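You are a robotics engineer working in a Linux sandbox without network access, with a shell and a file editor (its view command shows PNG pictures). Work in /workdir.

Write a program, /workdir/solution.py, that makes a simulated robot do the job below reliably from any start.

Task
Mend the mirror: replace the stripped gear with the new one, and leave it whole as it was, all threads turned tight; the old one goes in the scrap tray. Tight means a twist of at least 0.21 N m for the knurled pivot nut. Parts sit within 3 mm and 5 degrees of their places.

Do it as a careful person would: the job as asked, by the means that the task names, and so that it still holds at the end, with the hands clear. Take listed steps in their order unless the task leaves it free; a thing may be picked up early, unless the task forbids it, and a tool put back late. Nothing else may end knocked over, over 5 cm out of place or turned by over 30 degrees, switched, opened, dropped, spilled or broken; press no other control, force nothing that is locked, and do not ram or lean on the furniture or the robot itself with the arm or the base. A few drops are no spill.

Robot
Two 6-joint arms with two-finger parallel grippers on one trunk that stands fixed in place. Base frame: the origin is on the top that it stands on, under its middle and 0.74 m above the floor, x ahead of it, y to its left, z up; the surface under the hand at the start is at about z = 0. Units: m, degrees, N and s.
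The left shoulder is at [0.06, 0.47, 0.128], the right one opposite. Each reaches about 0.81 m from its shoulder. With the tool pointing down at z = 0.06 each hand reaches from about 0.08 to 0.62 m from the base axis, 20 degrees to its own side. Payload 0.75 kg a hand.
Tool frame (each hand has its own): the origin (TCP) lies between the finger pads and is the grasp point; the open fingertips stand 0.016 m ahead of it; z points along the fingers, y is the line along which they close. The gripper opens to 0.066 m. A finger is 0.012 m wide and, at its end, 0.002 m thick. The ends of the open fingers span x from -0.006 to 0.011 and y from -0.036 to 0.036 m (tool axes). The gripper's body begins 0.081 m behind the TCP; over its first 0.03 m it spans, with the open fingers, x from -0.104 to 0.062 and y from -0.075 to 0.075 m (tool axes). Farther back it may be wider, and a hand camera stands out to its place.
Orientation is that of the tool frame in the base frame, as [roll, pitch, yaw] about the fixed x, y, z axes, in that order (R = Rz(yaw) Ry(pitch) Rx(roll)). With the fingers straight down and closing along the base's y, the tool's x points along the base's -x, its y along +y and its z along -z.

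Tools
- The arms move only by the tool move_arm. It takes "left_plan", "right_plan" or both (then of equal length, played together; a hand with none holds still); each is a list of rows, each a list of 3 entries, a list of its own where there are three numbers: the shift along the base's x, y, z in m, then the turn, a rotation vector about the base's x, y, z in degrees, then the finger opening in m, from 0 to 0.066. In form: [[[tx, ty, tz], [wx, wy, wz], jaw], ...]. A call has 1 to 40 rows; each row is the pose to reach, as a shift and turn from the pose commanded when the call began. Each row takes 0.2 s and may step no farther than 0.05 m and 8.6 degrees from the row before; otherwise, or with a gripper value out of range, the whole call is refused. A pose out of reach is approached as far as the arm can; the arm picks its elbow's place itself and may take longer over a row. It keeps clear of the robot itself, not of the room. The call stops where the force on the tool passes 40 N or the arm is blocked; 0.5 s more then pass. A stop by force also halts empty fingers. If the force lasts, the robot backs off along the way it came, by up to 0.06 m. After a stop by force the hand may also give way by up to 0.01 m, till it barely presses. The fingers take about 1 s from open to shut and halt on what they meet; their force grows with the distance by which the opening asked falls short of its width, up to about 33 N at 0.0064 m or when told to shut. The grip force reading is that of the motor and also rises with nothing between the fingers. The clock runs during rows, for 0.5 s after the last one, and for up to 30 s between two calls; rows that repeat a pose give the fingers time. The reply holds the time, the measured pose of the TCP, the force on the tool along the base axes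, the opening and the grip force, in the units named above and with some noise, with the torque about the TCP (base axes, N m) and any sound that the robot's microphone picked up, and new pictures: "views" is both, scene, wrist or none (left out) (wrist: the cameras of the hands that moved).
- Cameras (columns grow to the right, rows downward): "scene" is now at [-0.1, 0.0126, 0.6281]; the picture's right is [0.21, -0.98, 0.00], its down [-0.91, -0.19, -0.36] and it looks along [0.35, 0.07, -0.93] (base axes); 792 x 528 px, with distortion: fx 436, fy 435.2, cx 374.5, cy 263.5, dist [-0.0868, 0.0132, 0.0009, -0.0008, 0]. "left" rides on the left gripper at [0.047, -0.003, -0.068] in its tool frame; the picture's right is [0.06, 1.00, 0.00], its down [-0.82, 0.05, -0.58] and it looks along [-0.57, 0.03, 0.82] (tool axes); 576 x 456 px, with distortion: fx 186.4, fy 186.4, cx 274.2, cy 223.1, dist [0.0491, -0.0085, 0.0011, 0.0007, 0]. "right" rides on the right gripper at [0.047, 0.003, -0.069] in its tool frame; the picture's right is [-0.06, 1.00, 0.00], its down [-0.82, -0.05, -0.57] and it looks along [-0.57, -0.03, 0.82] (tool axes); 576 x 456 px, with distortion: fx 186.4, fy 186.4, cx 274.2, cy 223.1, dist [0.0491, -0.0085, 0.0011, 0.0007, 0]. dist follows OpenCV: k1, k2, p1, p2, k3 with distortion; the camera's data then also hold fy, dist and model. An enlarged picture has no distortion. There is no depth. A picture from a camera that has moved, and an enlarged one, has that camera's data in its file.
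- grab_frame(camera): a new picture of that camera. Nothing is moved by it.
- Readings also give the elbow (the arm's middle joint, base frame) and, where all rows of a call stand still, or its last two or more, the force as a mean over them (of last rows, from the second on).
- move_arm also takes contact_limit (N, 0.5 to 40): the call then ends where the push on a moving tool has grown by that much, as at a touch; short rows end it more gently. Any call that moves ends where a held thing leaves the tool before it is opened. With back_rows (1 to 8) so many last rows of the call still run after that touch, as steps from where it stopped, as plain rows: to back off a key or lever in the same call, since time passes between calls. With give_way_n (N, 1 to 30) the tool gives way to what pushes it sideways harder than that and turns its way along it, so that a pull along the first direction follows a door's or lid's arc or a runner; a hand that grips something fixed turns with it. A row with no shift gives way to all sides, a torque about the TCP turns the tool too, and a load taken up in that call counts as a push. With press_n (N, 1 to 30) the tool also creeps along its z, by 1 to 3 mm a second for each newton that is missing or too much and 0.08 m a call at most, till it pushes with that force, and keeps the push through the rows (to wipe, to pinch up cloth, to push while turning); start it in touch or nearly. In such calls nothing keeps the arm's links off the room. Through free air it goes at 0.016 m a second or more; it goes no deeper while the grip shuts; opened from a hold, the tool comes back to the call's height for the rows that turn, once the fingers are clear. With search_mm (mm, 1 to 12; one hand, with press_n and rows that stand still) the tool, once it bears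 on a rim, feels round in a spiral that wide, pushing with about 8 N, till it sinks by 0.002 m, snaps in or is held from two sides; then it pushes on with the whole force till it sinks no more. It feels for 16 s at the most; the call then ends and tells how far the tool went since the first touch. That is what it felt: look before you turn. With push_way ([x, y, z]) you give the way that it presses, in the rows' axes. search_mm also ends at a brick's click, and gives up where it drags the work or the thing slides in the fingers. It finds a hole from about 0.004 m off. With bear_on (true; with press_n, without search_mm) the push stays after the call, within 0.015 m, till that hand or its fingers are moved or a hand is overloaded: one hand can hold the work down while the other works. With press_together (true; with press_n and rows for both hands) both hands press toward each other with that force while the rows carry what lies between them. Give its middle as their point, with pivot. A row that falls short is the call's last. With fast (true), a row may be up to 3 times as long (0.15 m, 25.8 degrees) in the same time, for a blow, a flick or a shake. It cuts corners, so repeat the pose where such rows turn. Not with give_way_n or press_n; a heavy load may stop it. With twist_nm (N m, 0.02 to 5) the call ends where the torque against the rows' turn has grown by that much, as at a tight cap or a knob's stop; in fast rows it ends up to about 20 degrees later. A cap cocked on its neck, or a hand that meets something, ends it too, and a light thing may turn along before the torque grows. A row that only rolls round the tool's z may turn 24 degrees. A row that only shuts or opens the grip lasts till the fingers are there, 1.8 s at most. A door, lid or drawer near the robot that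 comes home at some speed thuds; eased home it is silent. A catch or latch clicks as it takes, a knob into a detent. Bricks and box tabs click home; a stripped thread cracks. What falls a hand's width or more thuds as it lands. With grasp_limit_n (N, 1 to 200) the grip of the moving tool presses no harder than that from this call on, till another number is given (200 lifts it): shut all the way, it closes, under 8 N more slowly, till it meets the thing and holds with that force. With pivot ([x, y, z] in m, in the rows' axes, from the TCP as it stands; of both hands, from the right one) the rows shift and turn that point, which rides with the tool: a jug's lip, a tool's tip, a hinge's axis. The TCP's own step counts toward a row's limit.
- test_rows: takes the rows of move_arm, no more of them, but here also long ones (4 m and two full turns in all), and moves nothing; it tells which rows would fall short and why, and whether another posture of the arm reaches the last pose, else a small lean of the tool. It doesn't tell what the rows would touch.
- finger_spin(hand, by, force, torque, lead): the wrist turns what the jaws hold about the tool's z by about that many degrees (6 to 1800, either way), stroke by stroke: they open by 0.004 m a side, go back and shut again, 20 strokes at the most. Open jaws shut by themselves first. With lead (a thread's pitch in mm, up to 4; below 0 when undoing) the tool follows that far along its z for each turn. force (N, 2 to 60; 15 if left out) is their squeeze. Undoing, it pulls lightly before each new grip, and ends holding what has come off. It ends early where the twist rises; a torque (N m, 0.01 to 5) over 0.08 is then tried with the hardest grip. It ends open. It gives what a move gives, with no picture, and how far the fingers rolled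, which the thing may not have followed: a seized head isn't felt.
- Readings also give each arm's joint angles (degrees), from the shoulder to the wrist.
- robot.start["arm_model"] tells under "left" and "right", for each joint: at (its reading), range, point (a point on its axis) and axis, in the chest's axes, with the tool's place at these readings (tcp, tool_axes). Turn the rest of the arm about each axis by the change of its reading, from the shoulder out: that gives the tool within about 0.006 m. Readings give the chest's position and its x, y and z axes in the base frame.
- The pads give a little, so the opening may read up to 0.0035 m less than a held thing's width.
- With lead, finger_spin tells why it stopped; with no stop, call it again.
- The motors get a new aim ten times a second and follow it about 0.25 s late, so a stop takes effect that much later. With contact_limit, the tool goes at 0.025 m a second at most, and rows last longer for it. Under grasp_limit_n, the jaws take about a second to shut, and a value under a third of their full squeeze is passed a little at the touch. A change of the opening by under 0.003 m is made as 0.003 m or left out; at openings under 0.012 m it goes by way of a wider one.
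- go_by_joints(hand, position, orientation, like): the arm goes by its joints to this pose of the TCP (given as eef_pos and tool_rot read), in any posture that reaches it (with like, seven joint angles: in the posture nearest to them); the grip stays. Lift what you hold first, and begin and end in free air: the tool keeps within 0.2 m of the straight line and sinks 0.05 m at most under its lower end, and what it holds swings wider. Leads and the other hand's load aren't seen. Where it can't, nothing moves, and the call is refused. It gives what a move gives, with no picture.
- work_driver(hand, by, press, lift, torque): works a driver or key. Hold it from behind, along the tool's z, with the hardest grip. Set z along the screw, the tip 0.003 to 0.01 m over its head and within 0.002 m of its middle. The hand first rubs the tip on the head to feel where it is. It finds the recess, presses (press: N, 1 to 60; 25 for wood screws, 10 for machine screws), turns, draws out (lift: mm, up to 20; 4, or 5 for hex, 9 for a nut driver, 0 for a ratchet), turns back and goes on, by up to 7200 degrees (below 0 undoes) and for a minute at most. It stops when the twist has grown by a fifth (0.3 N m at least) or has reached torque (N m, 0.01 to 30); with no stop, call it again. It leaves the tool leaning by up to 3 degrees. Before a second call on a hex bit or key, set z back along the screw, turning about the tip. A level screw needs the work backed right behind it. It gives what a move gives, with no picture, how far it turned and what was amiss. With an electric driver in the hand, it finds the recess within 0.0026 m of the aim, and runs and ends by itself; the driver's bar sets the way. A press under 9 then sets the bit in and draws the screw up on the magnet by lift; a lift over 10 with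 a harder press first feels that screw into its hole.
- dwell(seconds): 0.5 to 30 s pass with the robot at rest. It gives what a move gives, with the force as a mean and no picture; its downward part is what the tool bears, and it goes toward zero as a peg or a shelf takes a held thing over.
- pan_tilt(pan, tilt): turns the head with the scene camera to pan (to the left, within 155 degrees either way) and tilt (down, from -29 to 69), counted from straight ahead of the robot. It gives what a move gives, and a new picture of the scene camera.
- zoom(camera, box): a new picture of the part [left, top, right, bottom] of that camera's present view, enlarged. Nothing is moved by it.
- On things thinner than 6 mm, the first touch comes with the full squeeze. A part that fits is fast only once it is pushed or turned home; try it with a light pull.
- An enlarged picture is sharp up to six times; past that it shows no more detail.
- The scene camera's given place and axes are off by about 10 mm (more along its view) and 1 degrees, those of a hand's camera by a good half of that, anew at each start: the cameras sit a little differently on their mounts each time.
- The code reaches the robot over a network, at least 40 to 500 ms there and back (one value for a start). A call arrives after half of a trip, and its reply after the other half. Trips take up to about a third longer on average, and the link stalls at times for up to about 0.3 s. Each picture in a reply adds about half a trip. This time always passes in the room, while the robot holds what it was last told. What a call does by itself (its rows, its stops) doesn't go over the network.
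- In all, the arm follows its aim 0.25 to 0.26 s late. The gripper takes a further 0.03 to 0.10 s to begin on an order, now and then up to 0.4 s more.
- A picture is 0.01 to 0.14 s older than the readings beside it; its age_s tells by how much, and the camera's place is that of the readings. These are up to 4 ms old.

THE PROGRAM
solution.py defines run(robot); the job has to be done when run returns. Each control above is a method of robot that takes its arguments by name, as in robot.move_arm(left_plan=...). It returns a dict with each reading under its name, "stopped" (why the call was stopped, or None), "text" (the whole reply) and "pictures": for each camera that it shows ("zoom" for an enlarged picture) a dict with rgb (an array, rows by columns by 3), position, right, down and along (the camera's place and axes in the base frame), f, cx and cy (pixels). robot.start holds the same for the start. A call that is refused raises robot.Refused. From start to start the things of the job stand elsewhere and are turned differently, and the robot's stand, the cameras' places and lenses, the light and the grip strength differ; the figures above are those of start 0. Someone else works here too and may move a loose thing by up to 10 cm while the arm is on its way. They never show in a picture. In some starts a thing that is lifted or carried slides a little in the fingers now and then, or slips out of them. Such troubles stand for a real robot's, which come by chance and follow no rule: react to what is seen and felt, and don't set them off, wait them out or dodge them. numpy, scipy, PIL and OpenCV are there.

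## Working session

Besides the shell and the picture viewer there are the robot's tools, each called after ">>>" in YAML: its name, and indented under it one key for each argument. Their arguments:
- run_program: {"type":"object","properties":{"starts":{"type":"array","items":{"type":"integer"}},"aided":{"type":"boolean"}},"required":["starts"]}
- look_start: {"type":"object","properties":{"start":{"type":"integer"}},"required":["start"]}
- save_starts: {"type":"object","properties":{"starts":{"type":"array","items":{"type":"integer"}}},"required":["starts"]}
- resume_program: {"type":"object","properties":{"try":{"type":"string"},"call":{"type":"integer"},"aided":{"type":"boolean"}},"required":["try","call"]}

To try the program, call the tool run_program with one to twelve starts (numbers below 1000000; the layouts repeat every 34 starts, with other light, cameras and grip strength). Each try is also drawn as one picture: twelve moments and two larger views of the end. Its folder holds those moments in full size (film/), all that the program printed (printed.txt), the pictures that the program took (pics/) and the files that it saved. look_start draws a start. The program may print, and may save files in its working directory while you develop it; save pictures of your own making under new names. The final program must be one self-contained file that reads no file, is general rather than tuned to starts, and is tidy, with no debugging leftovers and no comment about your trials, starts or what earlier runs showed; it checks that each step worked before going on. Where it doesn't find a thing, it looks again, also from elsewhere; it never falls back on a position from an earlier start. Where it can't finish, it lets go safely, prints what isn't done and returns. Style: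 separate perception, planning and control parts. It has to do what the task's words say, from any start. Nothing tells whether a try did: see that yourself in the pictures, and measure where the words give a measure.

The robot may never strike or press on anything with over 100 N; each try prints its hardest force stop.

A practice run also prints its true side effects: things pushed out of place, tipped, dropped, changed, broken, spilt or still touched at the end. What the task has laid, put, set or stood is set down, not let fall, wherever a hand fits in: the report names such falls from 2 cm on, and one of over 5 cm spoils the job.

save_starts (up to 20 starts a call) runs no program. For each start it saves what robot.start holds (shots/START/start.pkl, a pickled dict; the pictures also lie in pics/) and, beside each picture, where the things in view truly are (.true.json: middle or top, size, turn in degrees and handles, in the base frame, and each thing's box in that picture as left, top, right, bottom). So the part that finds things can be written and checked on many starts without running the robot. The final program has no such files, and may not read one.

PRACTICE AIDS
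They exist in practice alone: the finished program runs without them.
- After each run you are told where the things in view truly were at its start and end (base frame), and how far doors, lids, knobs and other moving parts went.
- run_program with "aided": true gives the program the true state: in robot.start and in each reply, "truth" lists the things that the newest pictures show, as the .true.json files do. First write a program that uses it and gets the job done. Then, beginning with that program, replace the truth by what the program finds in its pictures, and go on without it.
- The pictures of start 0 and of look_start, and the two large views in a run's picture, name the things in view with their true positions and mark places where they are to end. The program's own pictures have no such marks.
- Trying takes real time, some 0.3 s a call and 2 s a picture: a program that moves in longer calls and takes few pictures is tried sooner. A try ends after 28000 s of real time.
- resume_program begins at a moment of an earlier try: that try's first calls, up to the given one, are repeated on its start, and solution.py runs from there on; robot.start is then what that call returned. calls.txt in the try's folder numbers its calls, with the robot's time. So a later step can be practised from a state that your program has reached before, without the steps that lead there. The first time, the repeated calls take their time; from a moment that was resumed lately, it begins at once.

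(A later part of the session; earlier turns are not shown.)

```bash
cd /workdir && cat src/a_base.py src/b_things.py src/d1_paths.py src/d2_plans.py
```

```text
"""Replace the stripped gear in a door mirror's fold drive.

The drive is a stack on a post (gear, thrust ring, spring, knurled nut) under a cover.
The arm on the post's side takes the stack apart and builds it up again with the new
gear; the old gear goes to the scrap tray, by way of the other arm where that is needed.

Parts of this file: geometry, the things, perception, planning, control, the job.
Units are metres, radians and newtons. Poses are 4 x 4 matrices.
"""
from contextlib import suppress
from copy import copy
from dataclasses import dataclass
from functools import cached_property, partial
from itertools import product

import cv2
import numpy as np
from scipy import ndimage
from scipy.optimize import least_squares
from scipy.spatial import Delaunay
from scipy.spatial.transform import Rotation


class Trouble(Exception):
    """A step could not be done."""


# ======================================================================================
# Geometry
# ======================================================================================

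DEG = np.pi / 180
UP = np.array([0.0, 0.0, 1.0])


def turn(vector):
    """Rotation matrix of a rotation vector."""
    return cv2.Rodrigues(np.array(vector, float))[0]


def turn_vector(matrix):
    return Rotation.from_matrix(matrix).as_rotvec()


def about_z(angle):
    c, s = np.cos(angle), np.sin(angle)
    return np.array([[c, -s, 0], [s, c, 0], [0, 0, 1]])


def about_y(angle):
    c, s = np.cos(angle), np.sin(angle)
    return np.array([[c, 0, s], [0, 1, 0], [-s, 0, c]])


def pose(position=(0, 0, 0), axes=None):
    result = np.eye(4)
    result[:3, 3] = position
    if axes is not None:
        result[:3, :3] = axes
    return result


def inverse(frame):
    return pose(-frame[:3, :3].T @ frame[:3, 3], frame[:3, :3].T)


def place(frame, points):
    """Points given in a frame, seen from outside it."""
    return np.asarray(points, float) @ frame[:3, :3].T + frame[:3, 3]


def shifted(frame, shift):
    return pose(shift) @ frame


def raised(frame, height):
    return shifted(frame, height * UP)


def nudged(frame, step):
    """The frame turned about its origin by step[:3] and shifted by step[3:]."""
    return pose(frame[:3, 3] + step[3:], turn(step[:3]) @ frame[:3, :3])


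def spun(frame, angle, pivot):
    """The frame turned about the vertical through one of its own points."""
    middle = place(frame, pivot)
    return upright(middle, angle) @ shifted(frame, -middle)


def difference(frame, other):
    """The step that nudges the other frame onto this one."""
    return np.r_[turn_vector(frame[:3, :3] @ other[:3, :3].T), frame[:3, 3] - other[:3, 3]]


def upright(position, heading=0.0):
    return pose(position, about_z(heading))


def hanging(position, heading):
    """Tool pose with the fingers straight down and the tool's x along the heading."""
    return pose(position, about_z(heading) @ np.diag([1.0, -1.0, -1.0]))


def heading_of(frame):
    return np.arctan2(frame[1, 0], frame[0, 0])


def levelled(frame):
    """The frame stood upright on the table."""
    return upright(frame[:3, 3] * [1, 1, 0], heading_of(frame))


def tilt_of(frame):
    """Angle between the frame's z axis and the vertical, up or down."""
    return np.arccos(min(1.0, abs(frame[2, 2])))


def is_upright(frame):
    return frame[2, 2] > 0.7


def plumb_axis(frame):
    """Which of the frame's axes is nearest to the vertical, and whether it points up (1) or down (-1)."""
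    axis = int(np.argmax(abs(frame[2, :3])))
    return axis, np.sign(frame[2, axis])


def squared(frame):
    """The frame's axes, turned the least that makes one of them vertical."""
    axis, side = plumb_axis(frame)
    nearest = side * frame[:3, axis]
    return turn(unit(np.cross(nearest, UP)) * np.arccos(min(1.0, nearest[2]))) @ frame[:3, :3]


def unit(vectors):
    return vectors / np.maximum(np.linalg.norm(vectors, axis=-1, keepdims=True), 1e-12)


def length(vector):
    return float(np.linalg.norm(vector))


def grid(*axes):
    return np.stack(np.meshgrid(*axes, indexing="ij"), -1).reshape(-1, len(axes))


def rounded(points, radius):
    """Points on a ball round each of these points."""
    return (np.asarray(points)[:, None] + radius * unit(grid(*[[-1.0, 0.0, 1.0]] * 3))).reshape(-1, 3)


class Kinematics:
    """One arm's chain: base, shoulder, elbow, forearm roll, wrist pitch, tool roll."""

    UPPER_ARM, FOREARM, HAND, CRANK = 0.3059, 0.300, 0.1997, 11.25 * DEG
    LOW = np.array([-170, -100, 20, -170, 12, -170]) * DEG
    HIGH = np.array([170, 68, 172, 170, 123, 170]) * DEG

    def __init__(self, side):
        self.shoulder = np.array([0.06, 0.47 * side, 0.128])

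    def links(self, joints):
        """The elbow, the wrist and the tool's pose at these joint angles."""
        base = about_z(joints[0])
        forearm = base @ about_y(joints[1] + joints[2])
        axes = forearm @ about_z(joints[3]) @ about_y(joints[4]) @ about_z(joints[5])
        elbow = self.shoulder + self.UPPER_ARM * (base @ about_y(joints[1] + self.CRANK))[:, 2]
        wrist = elbow + self.FOREARM * forearm[:, 2]
        return elbow, wrist, pose(wrist + self.HAND * axes[:, 2], axes)

    def tool(self, joints):
        return self.links(joints)[2]

    def joints(self, tool):
        """Joint angles for a tool pose, elbow up; the arm is stretched if it is too far."""
        upper, fore = self.UPPER_ARM, self.FOREARM
        wrist = tool[:3, 3] - self.HAND * tool[:3, 2] - self.shoulder
        bend = np.arccos(np.clip((wrist @ wrist - upper**2 - fore**2) / (2 * upper * fore), -1, 1))
        lean = (np.arctan2(np.hypot(*wrist[:2]), wrist[2])
                - np.arctan2(fore * np.sin(bend), upper + fore * np.cos(bend)))
        base = np.arctan2(wrist[1], wrist[0])
        rest = (about_z(base) @ about_y(lean + bend)).T @ tool[:3, :3]
        return np.array([base, lean - self.CRANK, bend + self.CRANK,
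                         np.arctan2(rest[1, 2], rest[0, 2]), np.arccos(np.clip(rest[2, 2], -1, 1)),
                         np.arctan2(rest[2, 1], -rest[2, 0])])

    def allows(self, joints):
        return bool(np.all(joints > self.LOW) and np.all(joints < self.HIGH))


class Solid:
    """A box, or an upright cylinder, about the origin of its frame."""

    def __init__(self, frame, half, round_=False, bevel=0.0):
        self.frame, self.half, self.round, self.bevel = frame, np.array(half, float), round_, bevel

    @classmethod
    def box(cls, low, high, bevel=0.0):
        low, high = np.array(low, float), np.array(high, float)
        return cls(pose((low + high) / 2), (high - low) / 2, bevel=bevel)

    @classmethod
    def drum(cls, x, y, radius, bottom, top):
        return cls(pose([x, y, (bottom + top) / 2]), [radius, radius, (top - bottom) / 2], True)

    def moved(self, frame):
        return Solid(frame @ self.frame, self.half, self.round, self.bevel)

    def grown(self, margin):
        return Solid(self.frame, self.half + margin, self.round, self.bevel)

    @property
    def top(self):
        return self.frame[2, 3] + abs(self.frame[2, :3]) @ self.half

    @cached_property
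    def core(self):
        """Points whose convex hull, grown by the bevel, is the solid."""
        if self.round:
            ends = [circle(self.half[0], height, 16)[:, :3] for height in (-self.half[2], self.half[2])]
            return place(self.frame, np.vstack(ends))
        return place(self.frame, grid(*np.c_[self.bevel - self.half, self.half - self.bevel]))

    @property
    def corners(self):
        """Points whose convex hull is the solid."""
        return rounded(self.core, self.bevel) if self.bevel else self.core

    def edge_points(self, spacing):
        """Points along the edges of a box."""
        points = grid(*(np.linspace(-half, half, 2 + int(2 * half / spacing)) for half in self.half))
        return place(self.frame, points[np.isclose(abs(points), self.half).sum(1) >= 2])

    def distance(self, points):
        """Distance of each point from the surface, below zero inside."""
        x, y, z = np.tensordot(self.frame[:3, :3], points - self.frame[:3, 3], (0, -1))
        if self.round:
            over = [np.sqrt(x * x + y * y) - self.half[0], abs(z) - self.half[2]]
        else:
            over = [abs(along) - (half - self.bevel) for along, half in zip((x, y, z), self.half)]
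        outside = np.sqrt(sum(np.maximum(along, 0) ** 2 for along in over))
        return outside + np.minimum(np.max(over, 0), 0) - self.bevel

    def hides(self, eye, points, slack=0.0012):
        """Whether the solid stands between the eye and each point."""
        start = place(inverse(self.frame), eye)
        way = (points - eye) @ self.frame[:3, :3]
        way = np.where(abs(way) < 1e-9, 1e-9, way)
        near, far = (-self.half - start) / way, (self.half - start) / way
        enter, leave = np.minimum(near, far).max(1), np.maximum(near, far).min(1)
        if self.round:
            a, b = (way[:, :2] ** 2).sum(1), way[:, :2] @ start[:2]
            root = np.sqrt(np.maximum(b * b - a * (start[:2] @ start[:2] - self.half[0] ** 2), 0))
            enter, leave = np.maximum(enter, (-b - root) / a), np.minimum(leave, (-b + root) / a)
        return (enter < np.minimum(leave, 1 - slack / np.linalg.norm(way, axis=1))) & (leave > 0)


# An outline is an array with one row per edge sample: the point, the edge's direction
# and a shade. Seen along the edge from the camera's side, shade 1 means darker on the
# left, -1 darker on the right, and 0 that it may be either.

def segment(start, end, count, shade=0):
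    start, end = np.array(start, float), np.array(end, float)
    share = (np.arange(count)[:, None] + 0.5) / count
    return np.c_[start + share * (end - start), np.tile(unit(end - start), (count, 1)),
                 np.full(count, shade)]


def circle(radius, height, count, shade=0, middle=(0.0, 0.0)):
    angle = np.arange(count) * 2 * np.pi / count
    cos, sin, flat = np.cos(angle), np.sin(angle), np.zeros(count)
    return np.c_[middle[0] + radius * cos, middle[1] + radius * sin, flat + height,
                 -sin, cos, flat, flat + shade]


def polygon(corners, spacing, shade=0, trim=0.0):
    """The sides of a closed polygon, leaving out a length at each corner."""
    corners = np.array(corners, float)
    sides = []
    for start, end in zip(corners, np.roll(corners, -1, 0)):
        cut = trim * unit(end - start)
        count = max(1, round((length(end - start) - 2 * trim) / spacing))
        sides.append(segment(start + cut, end - cut, count, shade))
    return np.vstack(sides)


def rectangle(x0, x1, half_y, height, spacing, shade=0, trim=0.0):
    corners = [(x0, -half_y, height), (x1, -half_y, height), (x1, half_y, height), (x0, half_y, height)]
    return polygon(corners, spacing, shade, trim)


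def moved_outline(frame, outline):
    return np.c_[place(frame, outline[:, :3]), outline[:, 3:6] @ frame[:3, :3].T, outline[:, 6]]


def box_outline(box, eye, spacing, shade=1, creases=False):
    """The silhouette of a box with rounded edges, and its creases if they are wanted."""
    viewer, core, edges = place(inverse(box.frame), eye), box.half - box.bevel, []
    for along, first, second in ((0, 1, 2), (1, 2, 0), (2, 0, 1)):
        for signs in ((1, 1), (1, -1), (-1, 1), (-1, -1)):
            corner, run = np.zeros(3), np.zeros(3)
            corner[[first, second]], run[along] = core[[first, second]] * signs, core[along]
            facing = viewer[[first, second]] * signs > box.half[[first, second]]
            count = max(1, round(2 * core[along] / spacing))
            if facing[0] != facing[1]:
                outward = unit(np.cross(run, viewer - corner))
                if outward @ corner < 0:
                    outward, run = -outward, -run
                corner = corner + box.bevel * outward
                edges.append(segment(corner - run, corner + run, count, shade))
            elif facing[0] and creases:
                edges.append(segment(corner - run, corner + run, max(1, count // 2)))
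    return moved_outline(box.frame, np.vstack(edges))


def unhidden(outline, eye, solids):
    hidden = np.any([solid.hides(eye, outline[:, :3]) for solid in solids], 0)
    return outline[~hidden]


# ======================================================================================
# The things
# ======================================================================================

# The fingers, in the tool frame. They taper toward their tips, which touch first.
WIDE_OPEN = 0.066
TIP_AHEAD, TIP_NEAR, TIP_FAR, TIP_THICKNESS = 0.016, 0.0087, -0.0011, 0.0019
FINGER_BACK = np.array([-0.362, 0.1016, -1.0])
FINGER_RIDGE = np.array([0.2024, 0.44, -1.0])


def finger_corners(gap, depth):
    """Corners of the cross-section of the finger on the +y side, this far behind its tip."""
    far, inner = TIP_FAR + depth * FINGER_BACK[0], gap / 2 + depth * FINGER_BACK[1]
    near, outer = TIP_NEAR + depth * FINGER_RIDGE[0], gap / 2 + TIP_THICKNESS + depth * FINGER_RIDGE[1]
    return np.array([[x, y, TIP_AHEAD - depth] for x in (far, near) for y in (inner, outer)])


# The gripper's body, the bracket across it, and the camera.
HAND_BODY = (Solid.box([-0.036, -0.076, -0.14], [0.036, 0.076, -0.081]),
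             Solid.box([-0.106, -0.034, -0.14], [0.068, 0.034, -0.081]),
             Solid.box([0.035, -0.024, -0.081], [0.066, 0.024, -0.056]))
HAND_EDGES = np.vstack([block.edge_points(0.016) for block in HAND_BODY])


def hand_points(*gaps):
    """Points on the hand's body, and on its fingers at these openings."""
    sections = [finger_corners(gap, depth) * [1, side, 1]
                for gap, side, depth in product(gaps, (-1, 1), np.arange(0, 0.09, 0.008))]
    return np.vstack([*sections, HAND_EDGES[HAND_EDGES[:, 2] > -0.135]])


ARM_RADIUS = 0.042
ROBOT_BODY = (Solid.drum(0.0, 0.0, 0.054, 0.0, 0.05), Solid.drum(0.0, 0.0, 0.040, 0.0, 0.11),
              Solid.drum(-0.005, 0.0, 0.032, 0.0, 0.5), Solid.drum(-0.005, 0.0, 0.032, 0.5, 0.7),
              *(Solid.drum(0.06, y, radius, 0.0, top)
                for y in (-0.47, 0.47) for radius, top in ((0.108, 0.022), (0.088, 0.06), (0.066, 0.17))),
              *(Solid.box([-0.14, y - 0.06, 0.0], [0.0, y + 0.06, 0.11]) for y in (-0.47, 0.47)))

# The scrap tray. Its frame lies on the table under its middle, x along its length.
TRAY = Solid.box([-0.065, -0.050, 0.0], [0.065, 0.050, 0.028])
TRAY_FLOOR = 0.004
TRAY_BOTTOM = Solid.box([-0.065, -0.050, 0.0], [0.065, 0.050, TRAY_FLOOR])
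TRAY_WALLS = (*(Solid.box([x - 0.002, -0.050, 0.0], [x + 0.002, 0.050, 0.028]) for x in (-0.063, 0.063)),
              *(Solid.box([-0.065, y - 0.002, 0.0], [0.065, y + 0.002, 0.028]) for y in (-0.048, 0.048)))

# The board with the repair leaflet. Its frame lies under the middle of its front edge, x toward its back.
BOARD_LEAN = 28 * DEG
BOARD = (Solid.box([-0.008, -0.22, 0.0], [0.04, 0.22, 0.305]).moved(pose(axes=about_y(BOARD_LEAN))),
         Solid.box([0.07, -0.22, 0.0], [0.20, 0.22, 0.14]))
< truncated lines 372-601 >
...      if self.tray is not None:
            floors.append(TRAY_BOTTOM.moved(self.tray))
        under = [floor.top for floor in floors if np.all(abs(place(inverse(floor.frame), point)) < floor.half + UP)]
        return np.r_[point[:2], max(under, default=0.0)]

    def standing(self, part, frame):
        """The pose at which a part that is let go at this one comes to rest."""
        return part.resting(self.spot_under(place(frame, part.middle)), squared(frame))

    def obstacles(self, taken=None, ignored=None):
        """The solids to keep clear of. With a part to be taken, that and all below it is left out."""
        solids = [*ROBOT_BODY, *self.clutter]
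        solids += [solid.moved(self.mirror) for solid in MIRROR_BODY]
        solids += [part.body.moved(self.mirror @ part.mounted) for part in self.mounted if part is not taken]
        solids += [part.body.moved(frame) for part, frame in self.lying.items() if part not in (taken, ignored)]
        if self.tray is not None:
            solids += [wall.moved(self.tray) for wall in TRAY_WALLS]
        floor = taken.heights(self.lying[taken])[0] if taken in self.lying else 0.0
        return [solid for solid in solids if floor < 0.006 or solid.top > floor + 0.008]


AMPLE_ROOM = 0.03


def clearances(chain, postures, shape, solids):
    """Room round the arm, and round the shape at its tool, in each posture; -1 where it is out of range."""
    elbows, wrists, tools = map(np.array, zip(*map(chain.links, postures)))
    hand = shape @ tools[:, :3, :3].transpose(0, 2, 1) + tools[:, None, :3, 3]
    share = np.linspace(0, 1, 8)[:, None]
    arm = np.concatenate([elbows[:, None] + share * (wrists - elbows)[:, None],
                          wrists[:, None] + share[::3] * 0.08 * tools[:, None, :3, 2]], 1)
    room = np.minimum(AMPLE_ROOM, hand[:, shape[:, 2] < -0.055, 2].min(1))
    for solid in solids:
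        room = np.minimum(room, solid.distance(arm).min(1) - ARM_RADIUS)
        near = solid.distance(tools[:, :3, 3]) < 0.22
        if near.any():
            room[near] = np.minimum(room[near], solid.distance(hand[near]).min(1))
    peaks = np.vstack([np.c_[solid.core, np.full(len(solid.core), solid.bevel)] for solid in solids])
    peaks = peaks[peaks[:, 2] > 0.02]
    in_tool = (peaks[:, :3] - tools[:, None, :3, 3]) @ tools[:, :3, :3]
    for block in HAND_BODY:
        room = np.minimum(room, (block.distance(in_tool) - peaks[:, 3]).min(1))
    return np.where([chain.allows(joints) for joints in postures], room, -1.0)


def lifted(chain, tool, height, reach=1.0):
    """The tool raised to a height, and drawn in toward the shoulder as far as the arm needs."""
    tool = raised(tool, max(0.0, height - tool[2, 3]))
    wrist = tool[:3, 3] - chain.HAND * tool[:3, 2] - chain.shoulder
    out = np.hypot(*wrist[:2])
    most = min(reach, np.sqrt(max(0.01, 0.595**2 - wrist[2] ** 2)))
    return shifted(tool, wrist * [1, 1, 0] * min(0.0, most / out - 1))


def plan_view(chain, position, heading, shape, solids):
    """A pose with the fingers down, at or near a position, that the arm reaches with room to spare."""
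    across = np.arange(-0.06, 0.061, 0.02)
    for shift in sorted(grid(across, across, np.arange(0.0, 0.13, 0.02)), key=lambda step: length(step * [2, 2, 1])):
        tool = lifted(chain, hanging(position + shift, heading), position[2] + shift[2])
        if clearances(chain, [chain.joints(tool)], shape, solids)[0] > 0.025:
            return tool
    raise Trouble("there is no room for the hand to look from")


def plan_side_view(chain, mirror):
    """The nearest place over the table beside the mirror's head that the arm on that side reaches."""
    aside = 0.13 * np.sign(mirror[:2, 1] @ mirror[:2, 3])
    places = place(mirror, grid(np.arange(0.0, 0.5, 0.02), [aside], [0.28]))
    return places[np.argmax(np.linalg.norm((places - chain.shoulder)[:, :2], axis=1) < 0.47)]


def route(chain, start, goal, shape, solids, lowest):
    """The lowest and straightest way from one tool pose to another that keeps well clear of things."""
    best = (-np.inf, None)
    detours = np.array([0, 10, -10, 20, -20]) * DEG
    heights = [height for height in (0.07, 0.10, 0.13, 0.16, 0.19, 0.22, 0.26, 0.32, 0.38) if height >= lowest]
    for detour, height, reach in product(detours, heights, (1.0, 0.33)):
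        first, last = lifted(chain, start, height, reach), lifted(chain, goal, height, reach)
        path = np.vstack([straight_path(chain, start, first), swing_path(chain, first, last, detour),
                          straight_path(chain, last, goal)])
        room = clearances(chain, path, shape, solids)
        way = np.array([chain.tool(joints)[:3, 3] for joints in path])
        wanted = np.minimum(*(room[end] + 0.2 * np.linalg.norm(way - way[end], axis=1) for end in (0, -1)))
        spare = (room - np.minimum(wanted, 0.025)).min() - 0.01 * abs(detour)
        if spare > -0.003 - 0.01 * abs(detour) and room[-1] > 0:
            return path
        if room.min() > min(0.004, room[0] - 0.001, max(0.001, room[-1]) - 0.001) and spare > best[0]:
            best = (spare, path)
    if best[1] is None:
        raise Trouble("there is no clear way for the arm")
    return best[1]


def tool_on(part, heading, lean=0.0):
    """The tool's pose, in a part's frame, when it grips the part."""
    pinch = 0.004
    axes = about_z(heading) @ about_y(lean) @ np.diag([1.0, -1.0, -1.0])
    off_axis = 0.0 if part is NUT else 0.002
    return pose([0, 0, part.grip_height + pinch], axes) @ pose([-off_axis, 0, pinch - TIP_AHEAD])


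@dataclass
class Choice:
    """A tool pose with the room that the arm has in it and on the way down to it."""
    tool: np.ndarray
    room: float
    merit: float


LEAST_ROOM, FAIR_ROOM, GOOD_ROOM = 0.004, 0.008, 0.015
UPRIGHT_ONLY = (0.0,)
ANY_LEAN = np.array([0, -8, 8, -16, 16, -24, 24, -30, 30]) * DEG
HEADINGS = np.arange(-180, 180, 15) * DEG


def ranked(choices):
    return sorted(choices, key=lambda choice: -choice.merit)


def rank_tools(chain, tools, shape, solids, drawbacks=0.0):
    """Several poses for the same purpose, the roomiest and least awkward first."""
    tools = np.array(tools)
    postures = np.array([chain.joints(tool) for tool in tools])
    room = clearances(chain, postures, shape, solids)
    for rise in (0.03, 0.06, 0.10, 0.15):
        open_ = np.flatnonzero(room > 0)
        if len(open_):
            above = [chain.joints(lifted(chain, tools[k], tools[k, 2, 3] + rise)) for k in open_]
            room[open_] = np.minimum(room[open_], clearances(chain, above, shape, solids))
    stretched = np.maximum(0.0, 50 * DEG - postures[:, 2])
    leans = np.array([tilt_of(tool) for tool in tools])
    awkward = 0.012 * leans + 0.0015 * postures[:, 5] ** 2 + 0.015 * stretched + drawbacks
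    merits = np.where(room < LEAST_ROOM, room - 1 - 0.1 * awkward, np.sqrt(abs(room) * AMPLE_ROOM) - awkward)
    return ranked(map(Choice, tools, room, merits))


def turning_grasps(cover):
    """Tool poses at a cover that has fallen over, from which it can be turned a quarter toward upright.

    On its broad side it is too wide for the fingers, so they pinch an end wall through the opening.
    """
    def tool_at(position, way, camera_side):
        closing = camera_side * unit(np.cross(way, UP))
        return pose(position, np.c_[np.cross(closing, way), closing, way])

    along, top, leans = cover[:3, 0], cover[:3, 2], np.array([38, 45, 52]) * DEG
    if plumb_axis(cover)[0] == 1:
        tips = [cover[:3, 3] + 0.012 * top - 0.012 * UP + side * 0.042 * along for side in (-1, 1)]
        ways = [np.sin(lean) * top - np.cos(lean) * UP for lean in leans + 3 * DEG]
        return [tool_at(tip - TIP_AHEAD * way, way, side) for tip, way, side in product(tips, ways, (-1, 1))]
    next_ups = [top] if plumb_axis(cover)[0] == 0 else [along, -along]
    ways = [-np.sin(lean) * next_up - np.cos(lean) * UP for next_up in next_ups for lean in leans]
    return [tool_at(place(cover, COVER.middle) - 0.014 * way, way, side) for way, side in product(ways, (-1, 1))]


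def run_up(part, frame, tool):
    """The tool's own shift to where it comes down, to go on along its axis from there to a grasp."""
    return pose([0, 0, -0.035 if part.is_pinched(inverse(tool) @ frame) else 0.0])


def plan_grasps(chain, part, frame, solids, leans=UPRIGHT_ONLY):
    """Ways to take a part at this pose. Upright, the cover is taken the way it goes back on."""
    if is_upright(frame):
        headings = HEADINGS if part is not COVER else [np.pi] if leans is UPRIGHT_ONLY else [0.0, np.pi]
        tools = [frame @ tool_on(part, heading, lean) for heading in headings for lean in leans]
    elif leans is UPRIGHT_ONLY:
        return []
    elif part is COVER:
        tools = turning_grasps(frame)
    else:
        tools = [end @ tool_on(part, np.arctan2(end[2, 1], end[2, 0]) + swivel, lean * DEG * np.cos(swivel))
                 for end in (frame, frame @ part.flip) for lean in (55, 65) for swivel in (0.0, np.pi)]
    shape = hand_points(part.opening, 2 * part.radius)
    if part.is_pinched(inverse(tools[0]) @ frame):
        shape = np.vstack([shape, place(run_up(part, frame, tools[0]), shape)])
    return rank_tools(chain, tools, shape, solids)


def find_blocker(bench, chain, part):
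    """A loose part that leaves the hand too little room at another one, or None."""
    def room(ignored):
        return plan_grasps(chain, part, bench.lying[part], bench.obstacles(part, ignored), ANY_LEAN)[0].room

    present = room(None)
    if present < FAIR_ROOM:
        blocker = max((other for other in bench.lying if other is not part), key=room, default=None)
        if room(blocker) > max(present + 0.002, LEAST_ROOM):
            return blocker
    return None


def loaded_shape(part, grip, gap):
    return np.vstack([hand_points(gap), place(grip, part.points)])


def plan_releases(chain, part, grip, position, solids, tips=UPRIGHT_ONLY):
    """Ways to stand a held part at a position, as near upright as the grip allows; tipped, it lands on its edge."""
    stance = next((axes for axes in part.stances if axes[2] @ grip[2, :3] < -0.3), np.eye(3))
    held = part.resting(np.zeros(3), stance) @ inverse(grip)
    held = upright([0, 0, 0], -heading_of(held)) @ held
    tools = [pose(position + part.radius * abs(np.sin(tip)) * UP, about_z(heading) @ about_y(tip)) @ held
             for tip in tips for heading in HEADINGS]
    drawbacks = np.repeat(0.02 * np.abs(tips), len(HEADINGS))
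    return rank_tools(chain, tools, loaded_shape(part, grip, part.parting), solids, drawbacks)


def parking_spots(bench, part, chains):
    """Places for a part on the table, best first: in easy reach, with room all round, and not at the table's edge."""
    spots = bench.free_spots()
    apart = np.min([solid.distance(spots + 0.01 * UP) for solid in bench.obstacles()], 0) - part.body.half[0]
    crowding = np.maximum(0, 0.045 - apart)
    for other, frame in bench.lying.items():
        wanted = 0.15 if COVER in (part, other) else 0.10
        crowding = np.maximum(crowding, wanted - np.linalg.norm(spots - frame[:3, 3] * [1, 1, 0], axis=1))
    to_edge = np.linalg.norm(spots[:, None] - WORK_AREA[bench.table < 0], axis=2).min(1, initial=1.0)
    to_head = HEAD.moved(bench.mirror).distance(spots + 0.1 * UP)
    reaches = [np.linalg.norm((spots - chain.shoulder)[:, :2], axis=1) for chain in chains]
    costs = (np.linalg.norm(spots - bench.mirror[:3, 3], axis=1) + 6 * crowding
             + 4 * np.maximum(0, 0.08 - to_edge) + 3 * np.maximum(0, 0.13 - to_head)
             + sum(np.maximum(0, reach - 0.3) + 2 * np.maximum(0, reach - 0.52) for reach in reaches))
    usable = np.flatnonzero((apart > 0.015) & (np.maximum(*reaches) < 0.70))
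    return spots[usable[np.argsort(costs[usable])]]


def plan_parking(bench, chain, part, grip, taker=None, taker_leans=UPRIGHT_ONLY):
    """Where to stand a held part on the table, so that the arm or another one can take it again."""
    solids = [solid.grown(0.012) if solid in ROBOT_BODY else solid for solid in bench.obstacles()]
    spots, best = parking_spots(bench, part, (chain, taker or chain))[:80], None
    for tips in (UPRIGHT_ONLY, ANY_LEAN) if taker is not None and part is not COVER else (UPRIGHT_ONLY,):
        for spot in spots:
            choice = plan_releases(chain, part, grip, spot, solids, tips)[0]
            if taker is not None and choice.room > LEAST_ROOM:
                frame = bench.standing(part, choice.tool @ grip)
                taken = plan_grasps(taker, part, frame, solids, taker_leans if is_upright(frame) else ANY_LEAN)[0]
                choice = Choice(choice.tool, min(choice.room, taken.room), min(choice.merit, taken.merit))
            if best is None or choice.merit > best.merit + 0.002:
                best = choice
            if best.merit > 0.024:
                break
        if best is not None and best.room > GOOD_ROOM:
            break
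    if best is None:
        raise Trouble(f"there is no room on the table for the {part.name}")
    return best


def plan_handover_on_cover(bench, chain, part, grip, taker):
    """How to stand a held part on the mounted cover, for another arm to take it from there."""
    top = COVER.seat + COVER.height
    solids, choices = [solid for solid in bench.obstacles() if solid.top > top + 0.008], []
    for along in (0.0, 0.009, 0.018):
        spot = bench.spot_under(place(bench.mirror @ COVER.mounted, [along, 0, 0]))
        given = plan_releases(chain, part, grip, spot, solids)[0]
        taken = plan_grasps(taker, part, upright(spot), solids, ANY_LEAN)[0]
        choices.append(Choice(given.tool, min(given.room, taken.room), min(given.merit, taken.merit) - 0.1 * along))
    return ranked(choices)[0]


def plan_scrapping(bench, chain, part, grip):
    """Ways to lay a held part in the tray: level and in the middle, where there is room for that."""
    spots = place(bench.tray, grid(np.linspace(-0.033, 0.033, 7), np.linspace(-0.018, 0.018, 5), [TRAY_FLOOR]))
    solids = bench.obstacles()
    return ranked(choice for spot in spots for choice in plan_releases(chain, part, grip, spot, solids, ANY_LEAN))


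def plan_strokes(chain, tool, solids):
    """The widest range of roll angles, up to a good half turn, that the hand can sweep at a pose."""
    rolls = np.arange(-160, 161, 10) * DEG
    postures = np.tile(chain.joints(tool), (len(rolls), 1))
    postures[:, 5] = rolls
    room = clearances(chain, postures, hand_points(WIDE_OPEN), solids)
    for free in (room > 0.012, room > LEAST_ROOM):
        low = high = int(abs(rolls - chain.joints(tool)[5]).argmin())
        for _ in range(len(rolls)):
            low -= int(high - low < 22 and low > 0 and free[low - 1])
            high += int(high - low < 22 and high < len(rolls) - 1 and free[high + 1])
        if high - low >= 5:
            return rolls[low], rolls[high]
    raise Trouble("there is no room to turn the nut")
```

```bash
cd /workdir && sed -n 50,160p src/b_things.py && cat src/d1_paths.py && sed -n 1,70p src/d2_plans.py
```

```text
BOARD = (Solid.box([-0.008, -0.22, 0.0], [0.04, 0.22, 0.305]).moved(pose(axes=about_y(BOARD_LEAN))),
         Solid.box([0.07, -0.22, 0.0], [0.20, 0.22, 0.14]))

# The mirror on its plate. Its frame lies on the table under the post, x toward the mirror's head.
PLATE = Solid.box([-0.110, -0.062, 0.0], [0.1003, 0.062, 0.011])
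BRACKET = Solid.box([-0.096, -0.058, 0.011], [-0.084, 0.058, 0.078])
SAIL = Solid.box([-0.084, -0.050, 0.011], [-0.064, 0.055, 0.080])
STALK = Solid.box([-0.070, -0.032, 0.011], [0.060, 0.032, 0.052])
CARRIER = Solid.box([-0.031, -0.0291, 0.052], [0.085, 0.0291, 0.0594])
RIM = Solid.box([-0.0247, -0.0246, 0.0594], [0.0535, 0.0246, 0.0668])
MOTOR = Solid.drum(0.0413, 0.0, 0.010, 0.06, 0.096)
HEAD = Solid.box([0.070, -0.038, 0.048], [0.275, 0.040, 0.170], bevel=0.02)
BOLTS = grid([-0.050, 0.085], [-0.049, 0.049], [0.015])
POST_TOP, POST_RADIUS, SHANK_TOP, SHANK_RADIUS = 0.1316, 0.0053, 0.111, 0.008
SHANK = Solid.drum(0.0, 0.0, SHANK_RADIUS, 0.06, SHANK_TOP)
THREAD = Solid.drum(0.0, 0.0, POST_RADIUS - 0.0003, 0.06, POST_TOP)
MIRROR_BODY = (PLATE, BRACKET, SAIL, STALK, CARRIER, RIM, MOTOR, HEAD, SHANK, THREAD)


@dataclass(frozen=True, eq=False)
class Part:
    """A part of the drive. Its frame lies in the middle of its underside, z up.

    radius is half of its width in the grip, seat its height when mounted, and grip_height
    where the fingertips take it. likeness is the share of its outline that shows as edges
    in a good picture; rims are the circles at its top, as radius and depth.
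    """
    name: str
    radius: float
    height: float
    seat: float
    grip_height: float
    likeness: float
    rims: tuple = ()
    teeth: int = 0

    @property
    def body(self):
        if self is COVER:
            return Solid.box([-0.043, -0.028, 0.0], [0.043, 0.028, self.height], bevel=0.0045)
        return Solid.drum(0.0, 0.0, self.radius, 0.0, self.height)

    @property
    def points(self):
        """Points round its top and bottom edges."""
        if self is COVER:
            return grid(np.linspace(-0.043, 0.043, 5), [-0.028, 0.028], [0.0, self.height / 2, self.height])
        return np.vstack([circle(self.radius, height, 12)[:, :3] for height in (0.0, self.height)])

    @property
    def middle(self):
        return self.height / 2 * UP

    @property
    def phases(self):
        """The turns at which its outline has to be tried."""
        return np.arange(4) * np.pi / 2 / self.teeth if self.teeth else [0.0]

    @property
    def opening(self):
        """How far the fingers open to pass it."""
        return min(WIDE_OPEN, 2 * self.radius + 0.018)

    @property
    def parting(self):
        """How far the fingers open to let go of it."""
        return min(WIDE_OPEN, 2 * self.radius + 0.009)

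    @property
    def flip(self):
        """Its pose when it is turned over where it stands; all but the cover are the same either way up."""
        return pose(self.height * UP, np.diag([1.0, -1.0, -1.0]))

    @property
    def stances(self):
        """The axes with which it can rest, from upright to the farthest from that; flat parts fall flat."""
        if self is COVER:
            return [*(about_y(angle * DEG) for angle in (0, 90, -90, 180)), turn([np.pi / 2, 0, 0])]
        return [np.eye(3), about_y(np.pi / 2)] if self.height > 0.8 * self.radius else [np.eye(3)]

    @property
    def mounted(self):
        """Its pose in the mirror's frame."""
        return pose([0.016 if self is COVER else 0.0, 0.0, self.seat])

    def heights(self, frame):
        """How high its lowest and its highest point are at a pose."""
        heights = place(frame, self.points)[:, 2]
        return heights.min(), heights.max()

    def resting(self, spot, axes):
        """Its pose when it rests on a spot with these axes."""
        frame = pose(spot - axes @ self.middle, axes)
        return raised(frame, spot[2] - self.heights(frame)[0])

    def is_pinched(self, grip):
        """Whether, at this pose in the tool's frame, it is held by a wall rather than across its width."""
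        return self is COVER and abs(grip[1, 0]) > 0.7


OLD_GEAR = Part("stripped gear", 0.020, 0.015, 0.068, 0.005, 0.80, ((0.0091, 0.0),), 24)
NEW_GEAR = Part("new gear", 0.020, 0.015, 0.068, 0.005, 0.92, ((0.0091, 0.0),), 24)
RING = Part("thrust ring", 0.018, 0.010, 0.083, 0.003, 0.85,
            ((0.018, 0.0007), (0.0173, 0.0), (0.0095, 0.0), (0.0082, 0.001)))
SPRING = Part("pivot spring", 0.014, 0.024, 0.093, 0.011, 0.88, ((0.0138, 0.0015), (0.0108, 0.0015)))
NUT = Part("pivot nut", 0.016, 0.014, 0.1168, 0.003, 0.85,
           ((0.016, 0.0005), (0.0155, 0.0), (0.0072, 0.0), (0.0063, 0.0009)))
COVER = Part("drive cover", 0.028, 0.078, 0.0622, 0.050, 0.98)
COVER_WALL = 0.003

# ======================================================================================
# Planning
# ======================================================================================

def straight_path(chain, start, goal):
    """Joint angles along the straight way from one tool pose to another."""
    step = difference(goal, start)
    count = 2 + int(length(step[3:]) / 0.01 + length(step[:3]) / (5 * DEG))
    return np.array([chain.joints(nudged(start, share * step)) for share in np.linspace(0, 1, count)])


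def swing_path(chain, start, goal, detour):
    """Joint angles from one tool pose to another, swinging round the shoulder, and aside by a detour's angle.

    The height changes in the middle part of the way.
    """
    def polar(tool):
        joints = chain.joints(tool)
        out = tool[:3, 3] - chain.shoulder
        bearing = np.arctan2(out[1], out[0])
        roll = bearing - joints[0] + joints[5]
        lean = turn_vector(about_z(-bearing) @ tool[:3, :3] @ about_z(-roll) @ about_y(-np.pi))
        return np.r_[bearing, np.hypot(*out[:2]), tool[2, 3], roll, lean]

    def tool_at(bearing, radius, height, roll, *lean):
        position = chain.shoulder * [1, 1, 0] + about_z(bearing) @ [radius, 0, height]
        return pose(position, about_z(bearing) @ turn(lean) @ about_y(np.pi) @ about_z(roll))

    first, last = polar(start), polar(goal)
    count = 2 + int(max(abs(last - first) / [3 * DEG, 0.015, 0.006, 10 * DEG, 0.1, 0.1, 0.1]) + abs(detour) / DEG)
    way, shares = np.linspace(first, last, count), np.linspace(0, 1, count)
    way[:, 0] += detour * np.sin(np.pi * shares)
    way[:, 2] = np.interp(shares, [0.35, 0.75] if first[2] > last[2] else [0.25, 0.65], [first[2], last[2]])
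    return np.array([chain.joints(tool_at(*between)) for between in way])


def paced(chain, path, pace):
    """Joint angles row by row along a path, within the steps allowed, easing in and out."""
    tools = [chain.tool(joints) for joints in path]
    steps = np.array([difference(after, before) for before, after in zip(tools, tools[1:])])
    rolls_only = np.ptp(path[:, :5], axis=0).max() < 1e-6
    effort = np.maximum(np.linalg.norm(steps[:, 3:], axis=1) / pace,
                        np.linalg.norm(steps[:, :3], axis=1) / ((22 if rolls_only else 6.5) * DEG))
    effort = np.r_[0, np.cumsum(effort + 1e-9)]
    ease = [0.3, 0.65] if effort[-1] > 2 and pace > 0.01 else []
    speeds = np.array(ease + [1.0] * int(np.ceil(effort[-1] - 2 * sum(ease))) + ease[::-1])
    marks = np.r_[0, np.cumsum(speeds)] / speeds.sum() * effort[-1]
    return np.stack([np.interp(marks, effort, angles) for angles in path.T], 1)


def space_over(half_width, height):
    return grid([-half_width, half_width], [-half_width, half_width], [0.0, height])


def zoom_box(shot, points):
    """The part of a view that holds the points, in the view's own proportions."""
    pixels = np.clip(shot.project(points), 0, shot.size)
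    low, high = pixels.min(0), pixels.max(0)
    size = shot.size * np.clip(((high - low) / shot.size).max(), 0.2, 0.9)
    corner = np.clip((low + high - size) / 2, 0, shot.size - size)
    return [int(value) for value in np.r_[corner, corner + size]]


class Bench:
    """What is known of the bench: the mirror, the tray, other things, and where the parts are."""

    def __init__(self):
        self.mirror = None
        self.tray = None
        self.clutter = []
        self.edge = None
        self.table = np.zeros(len(WORK_AREA), int)
        self.mounted = [OLD_GEAR, RING, SPRING, NUT, COVER]
        self.lying = {}
        self.last_seen = {}
        self.shunned = []

    def lose(self, part):
        """Note that a part is no longer known to be where it was."""
        if part in self.lying:
            self.last_seen[part] = self.lying.pop(part)
        if part in self.mounted:
            self.mounted.remove(part)
            self.last_seen[part] = self.mirror @ part.mounted

    def find(self, part, frame):
        """Note where a part lies. The cover looks the same when turned by half; it is taken to have turned least."""
        if part is COVER and part in self.last_seen:
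            frame = min(frame, frame @ upright([0, 0, 0], np.pi),
                        key=lambda option: length(difference(option, self.last_seen[part])[:3]))
        self.lying[part] = frame

    def note_table(self, seen):
        """Take in where a view shows the table to be bare; at and beyond its edge, no place is."""
        self.table = np.where(seen == 0, self.table, seen)
        if self.edge is not None:
            self.table[place(inverse(self.edge), WORK_AREA)[:, 0] > -0.032] = -1

    def over_drive(self, frame):
        return length((frame - self.mirror)[:2, 3]) < 0.06

    def free_spots(self):
        """Places that lie among those seen to be bare table, and where nothing unknown showed."""
        bare = WORK_AREA[self.table > 0, :2]
        if len(bare) < 50:
            raise Trouble("too little of the table is to be seen")
        free = (self.table >= 0) & (Delaunay(bare).find_simplex(WORK_AREA[:, :2], tol=1e-6) >= 0)
        for spot in self.shunned:
            free &= np.linalg.norm(WORK_AREA - spot, axis=1) > 0.05
        return WORK_AREA[free]

    def in_tray(self, frame):
        if self.tray is None:
            return False
        return bool(np.all(abs(place(inverse(self.tray), frame[:3, 3])) < TRAY.half - [0.012, 0.012, 0.0]))

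    def spot_under(self, point):
        """The place on the table, the tray's floor or the mirror that lies under a point."""
        floors = [PLATE.moved(self.mirror)]
        if COVER in self.mounted:
            floors.append(COVER.body.moved(self.mirror @ COVER.mounted))
        if self.tray is not None:
            floors.append(TRAY_BOTTOM.moved(self.tray))
        under = [floor.top for floor in floors if np.all(abs(place(inverse(floor.frame), point)) < floor.half + UP)]
        return np.r_[point[:2], max(under, default=0.0)]

    def standing(self, part, frame):
        """The pose at which a part that is let go at this one comes to rest."""
        return part.resting(self.spot_under(place(frame, part.middle)), squared(frame))

    def obstacles(self, taken=None, ignored=None):
```

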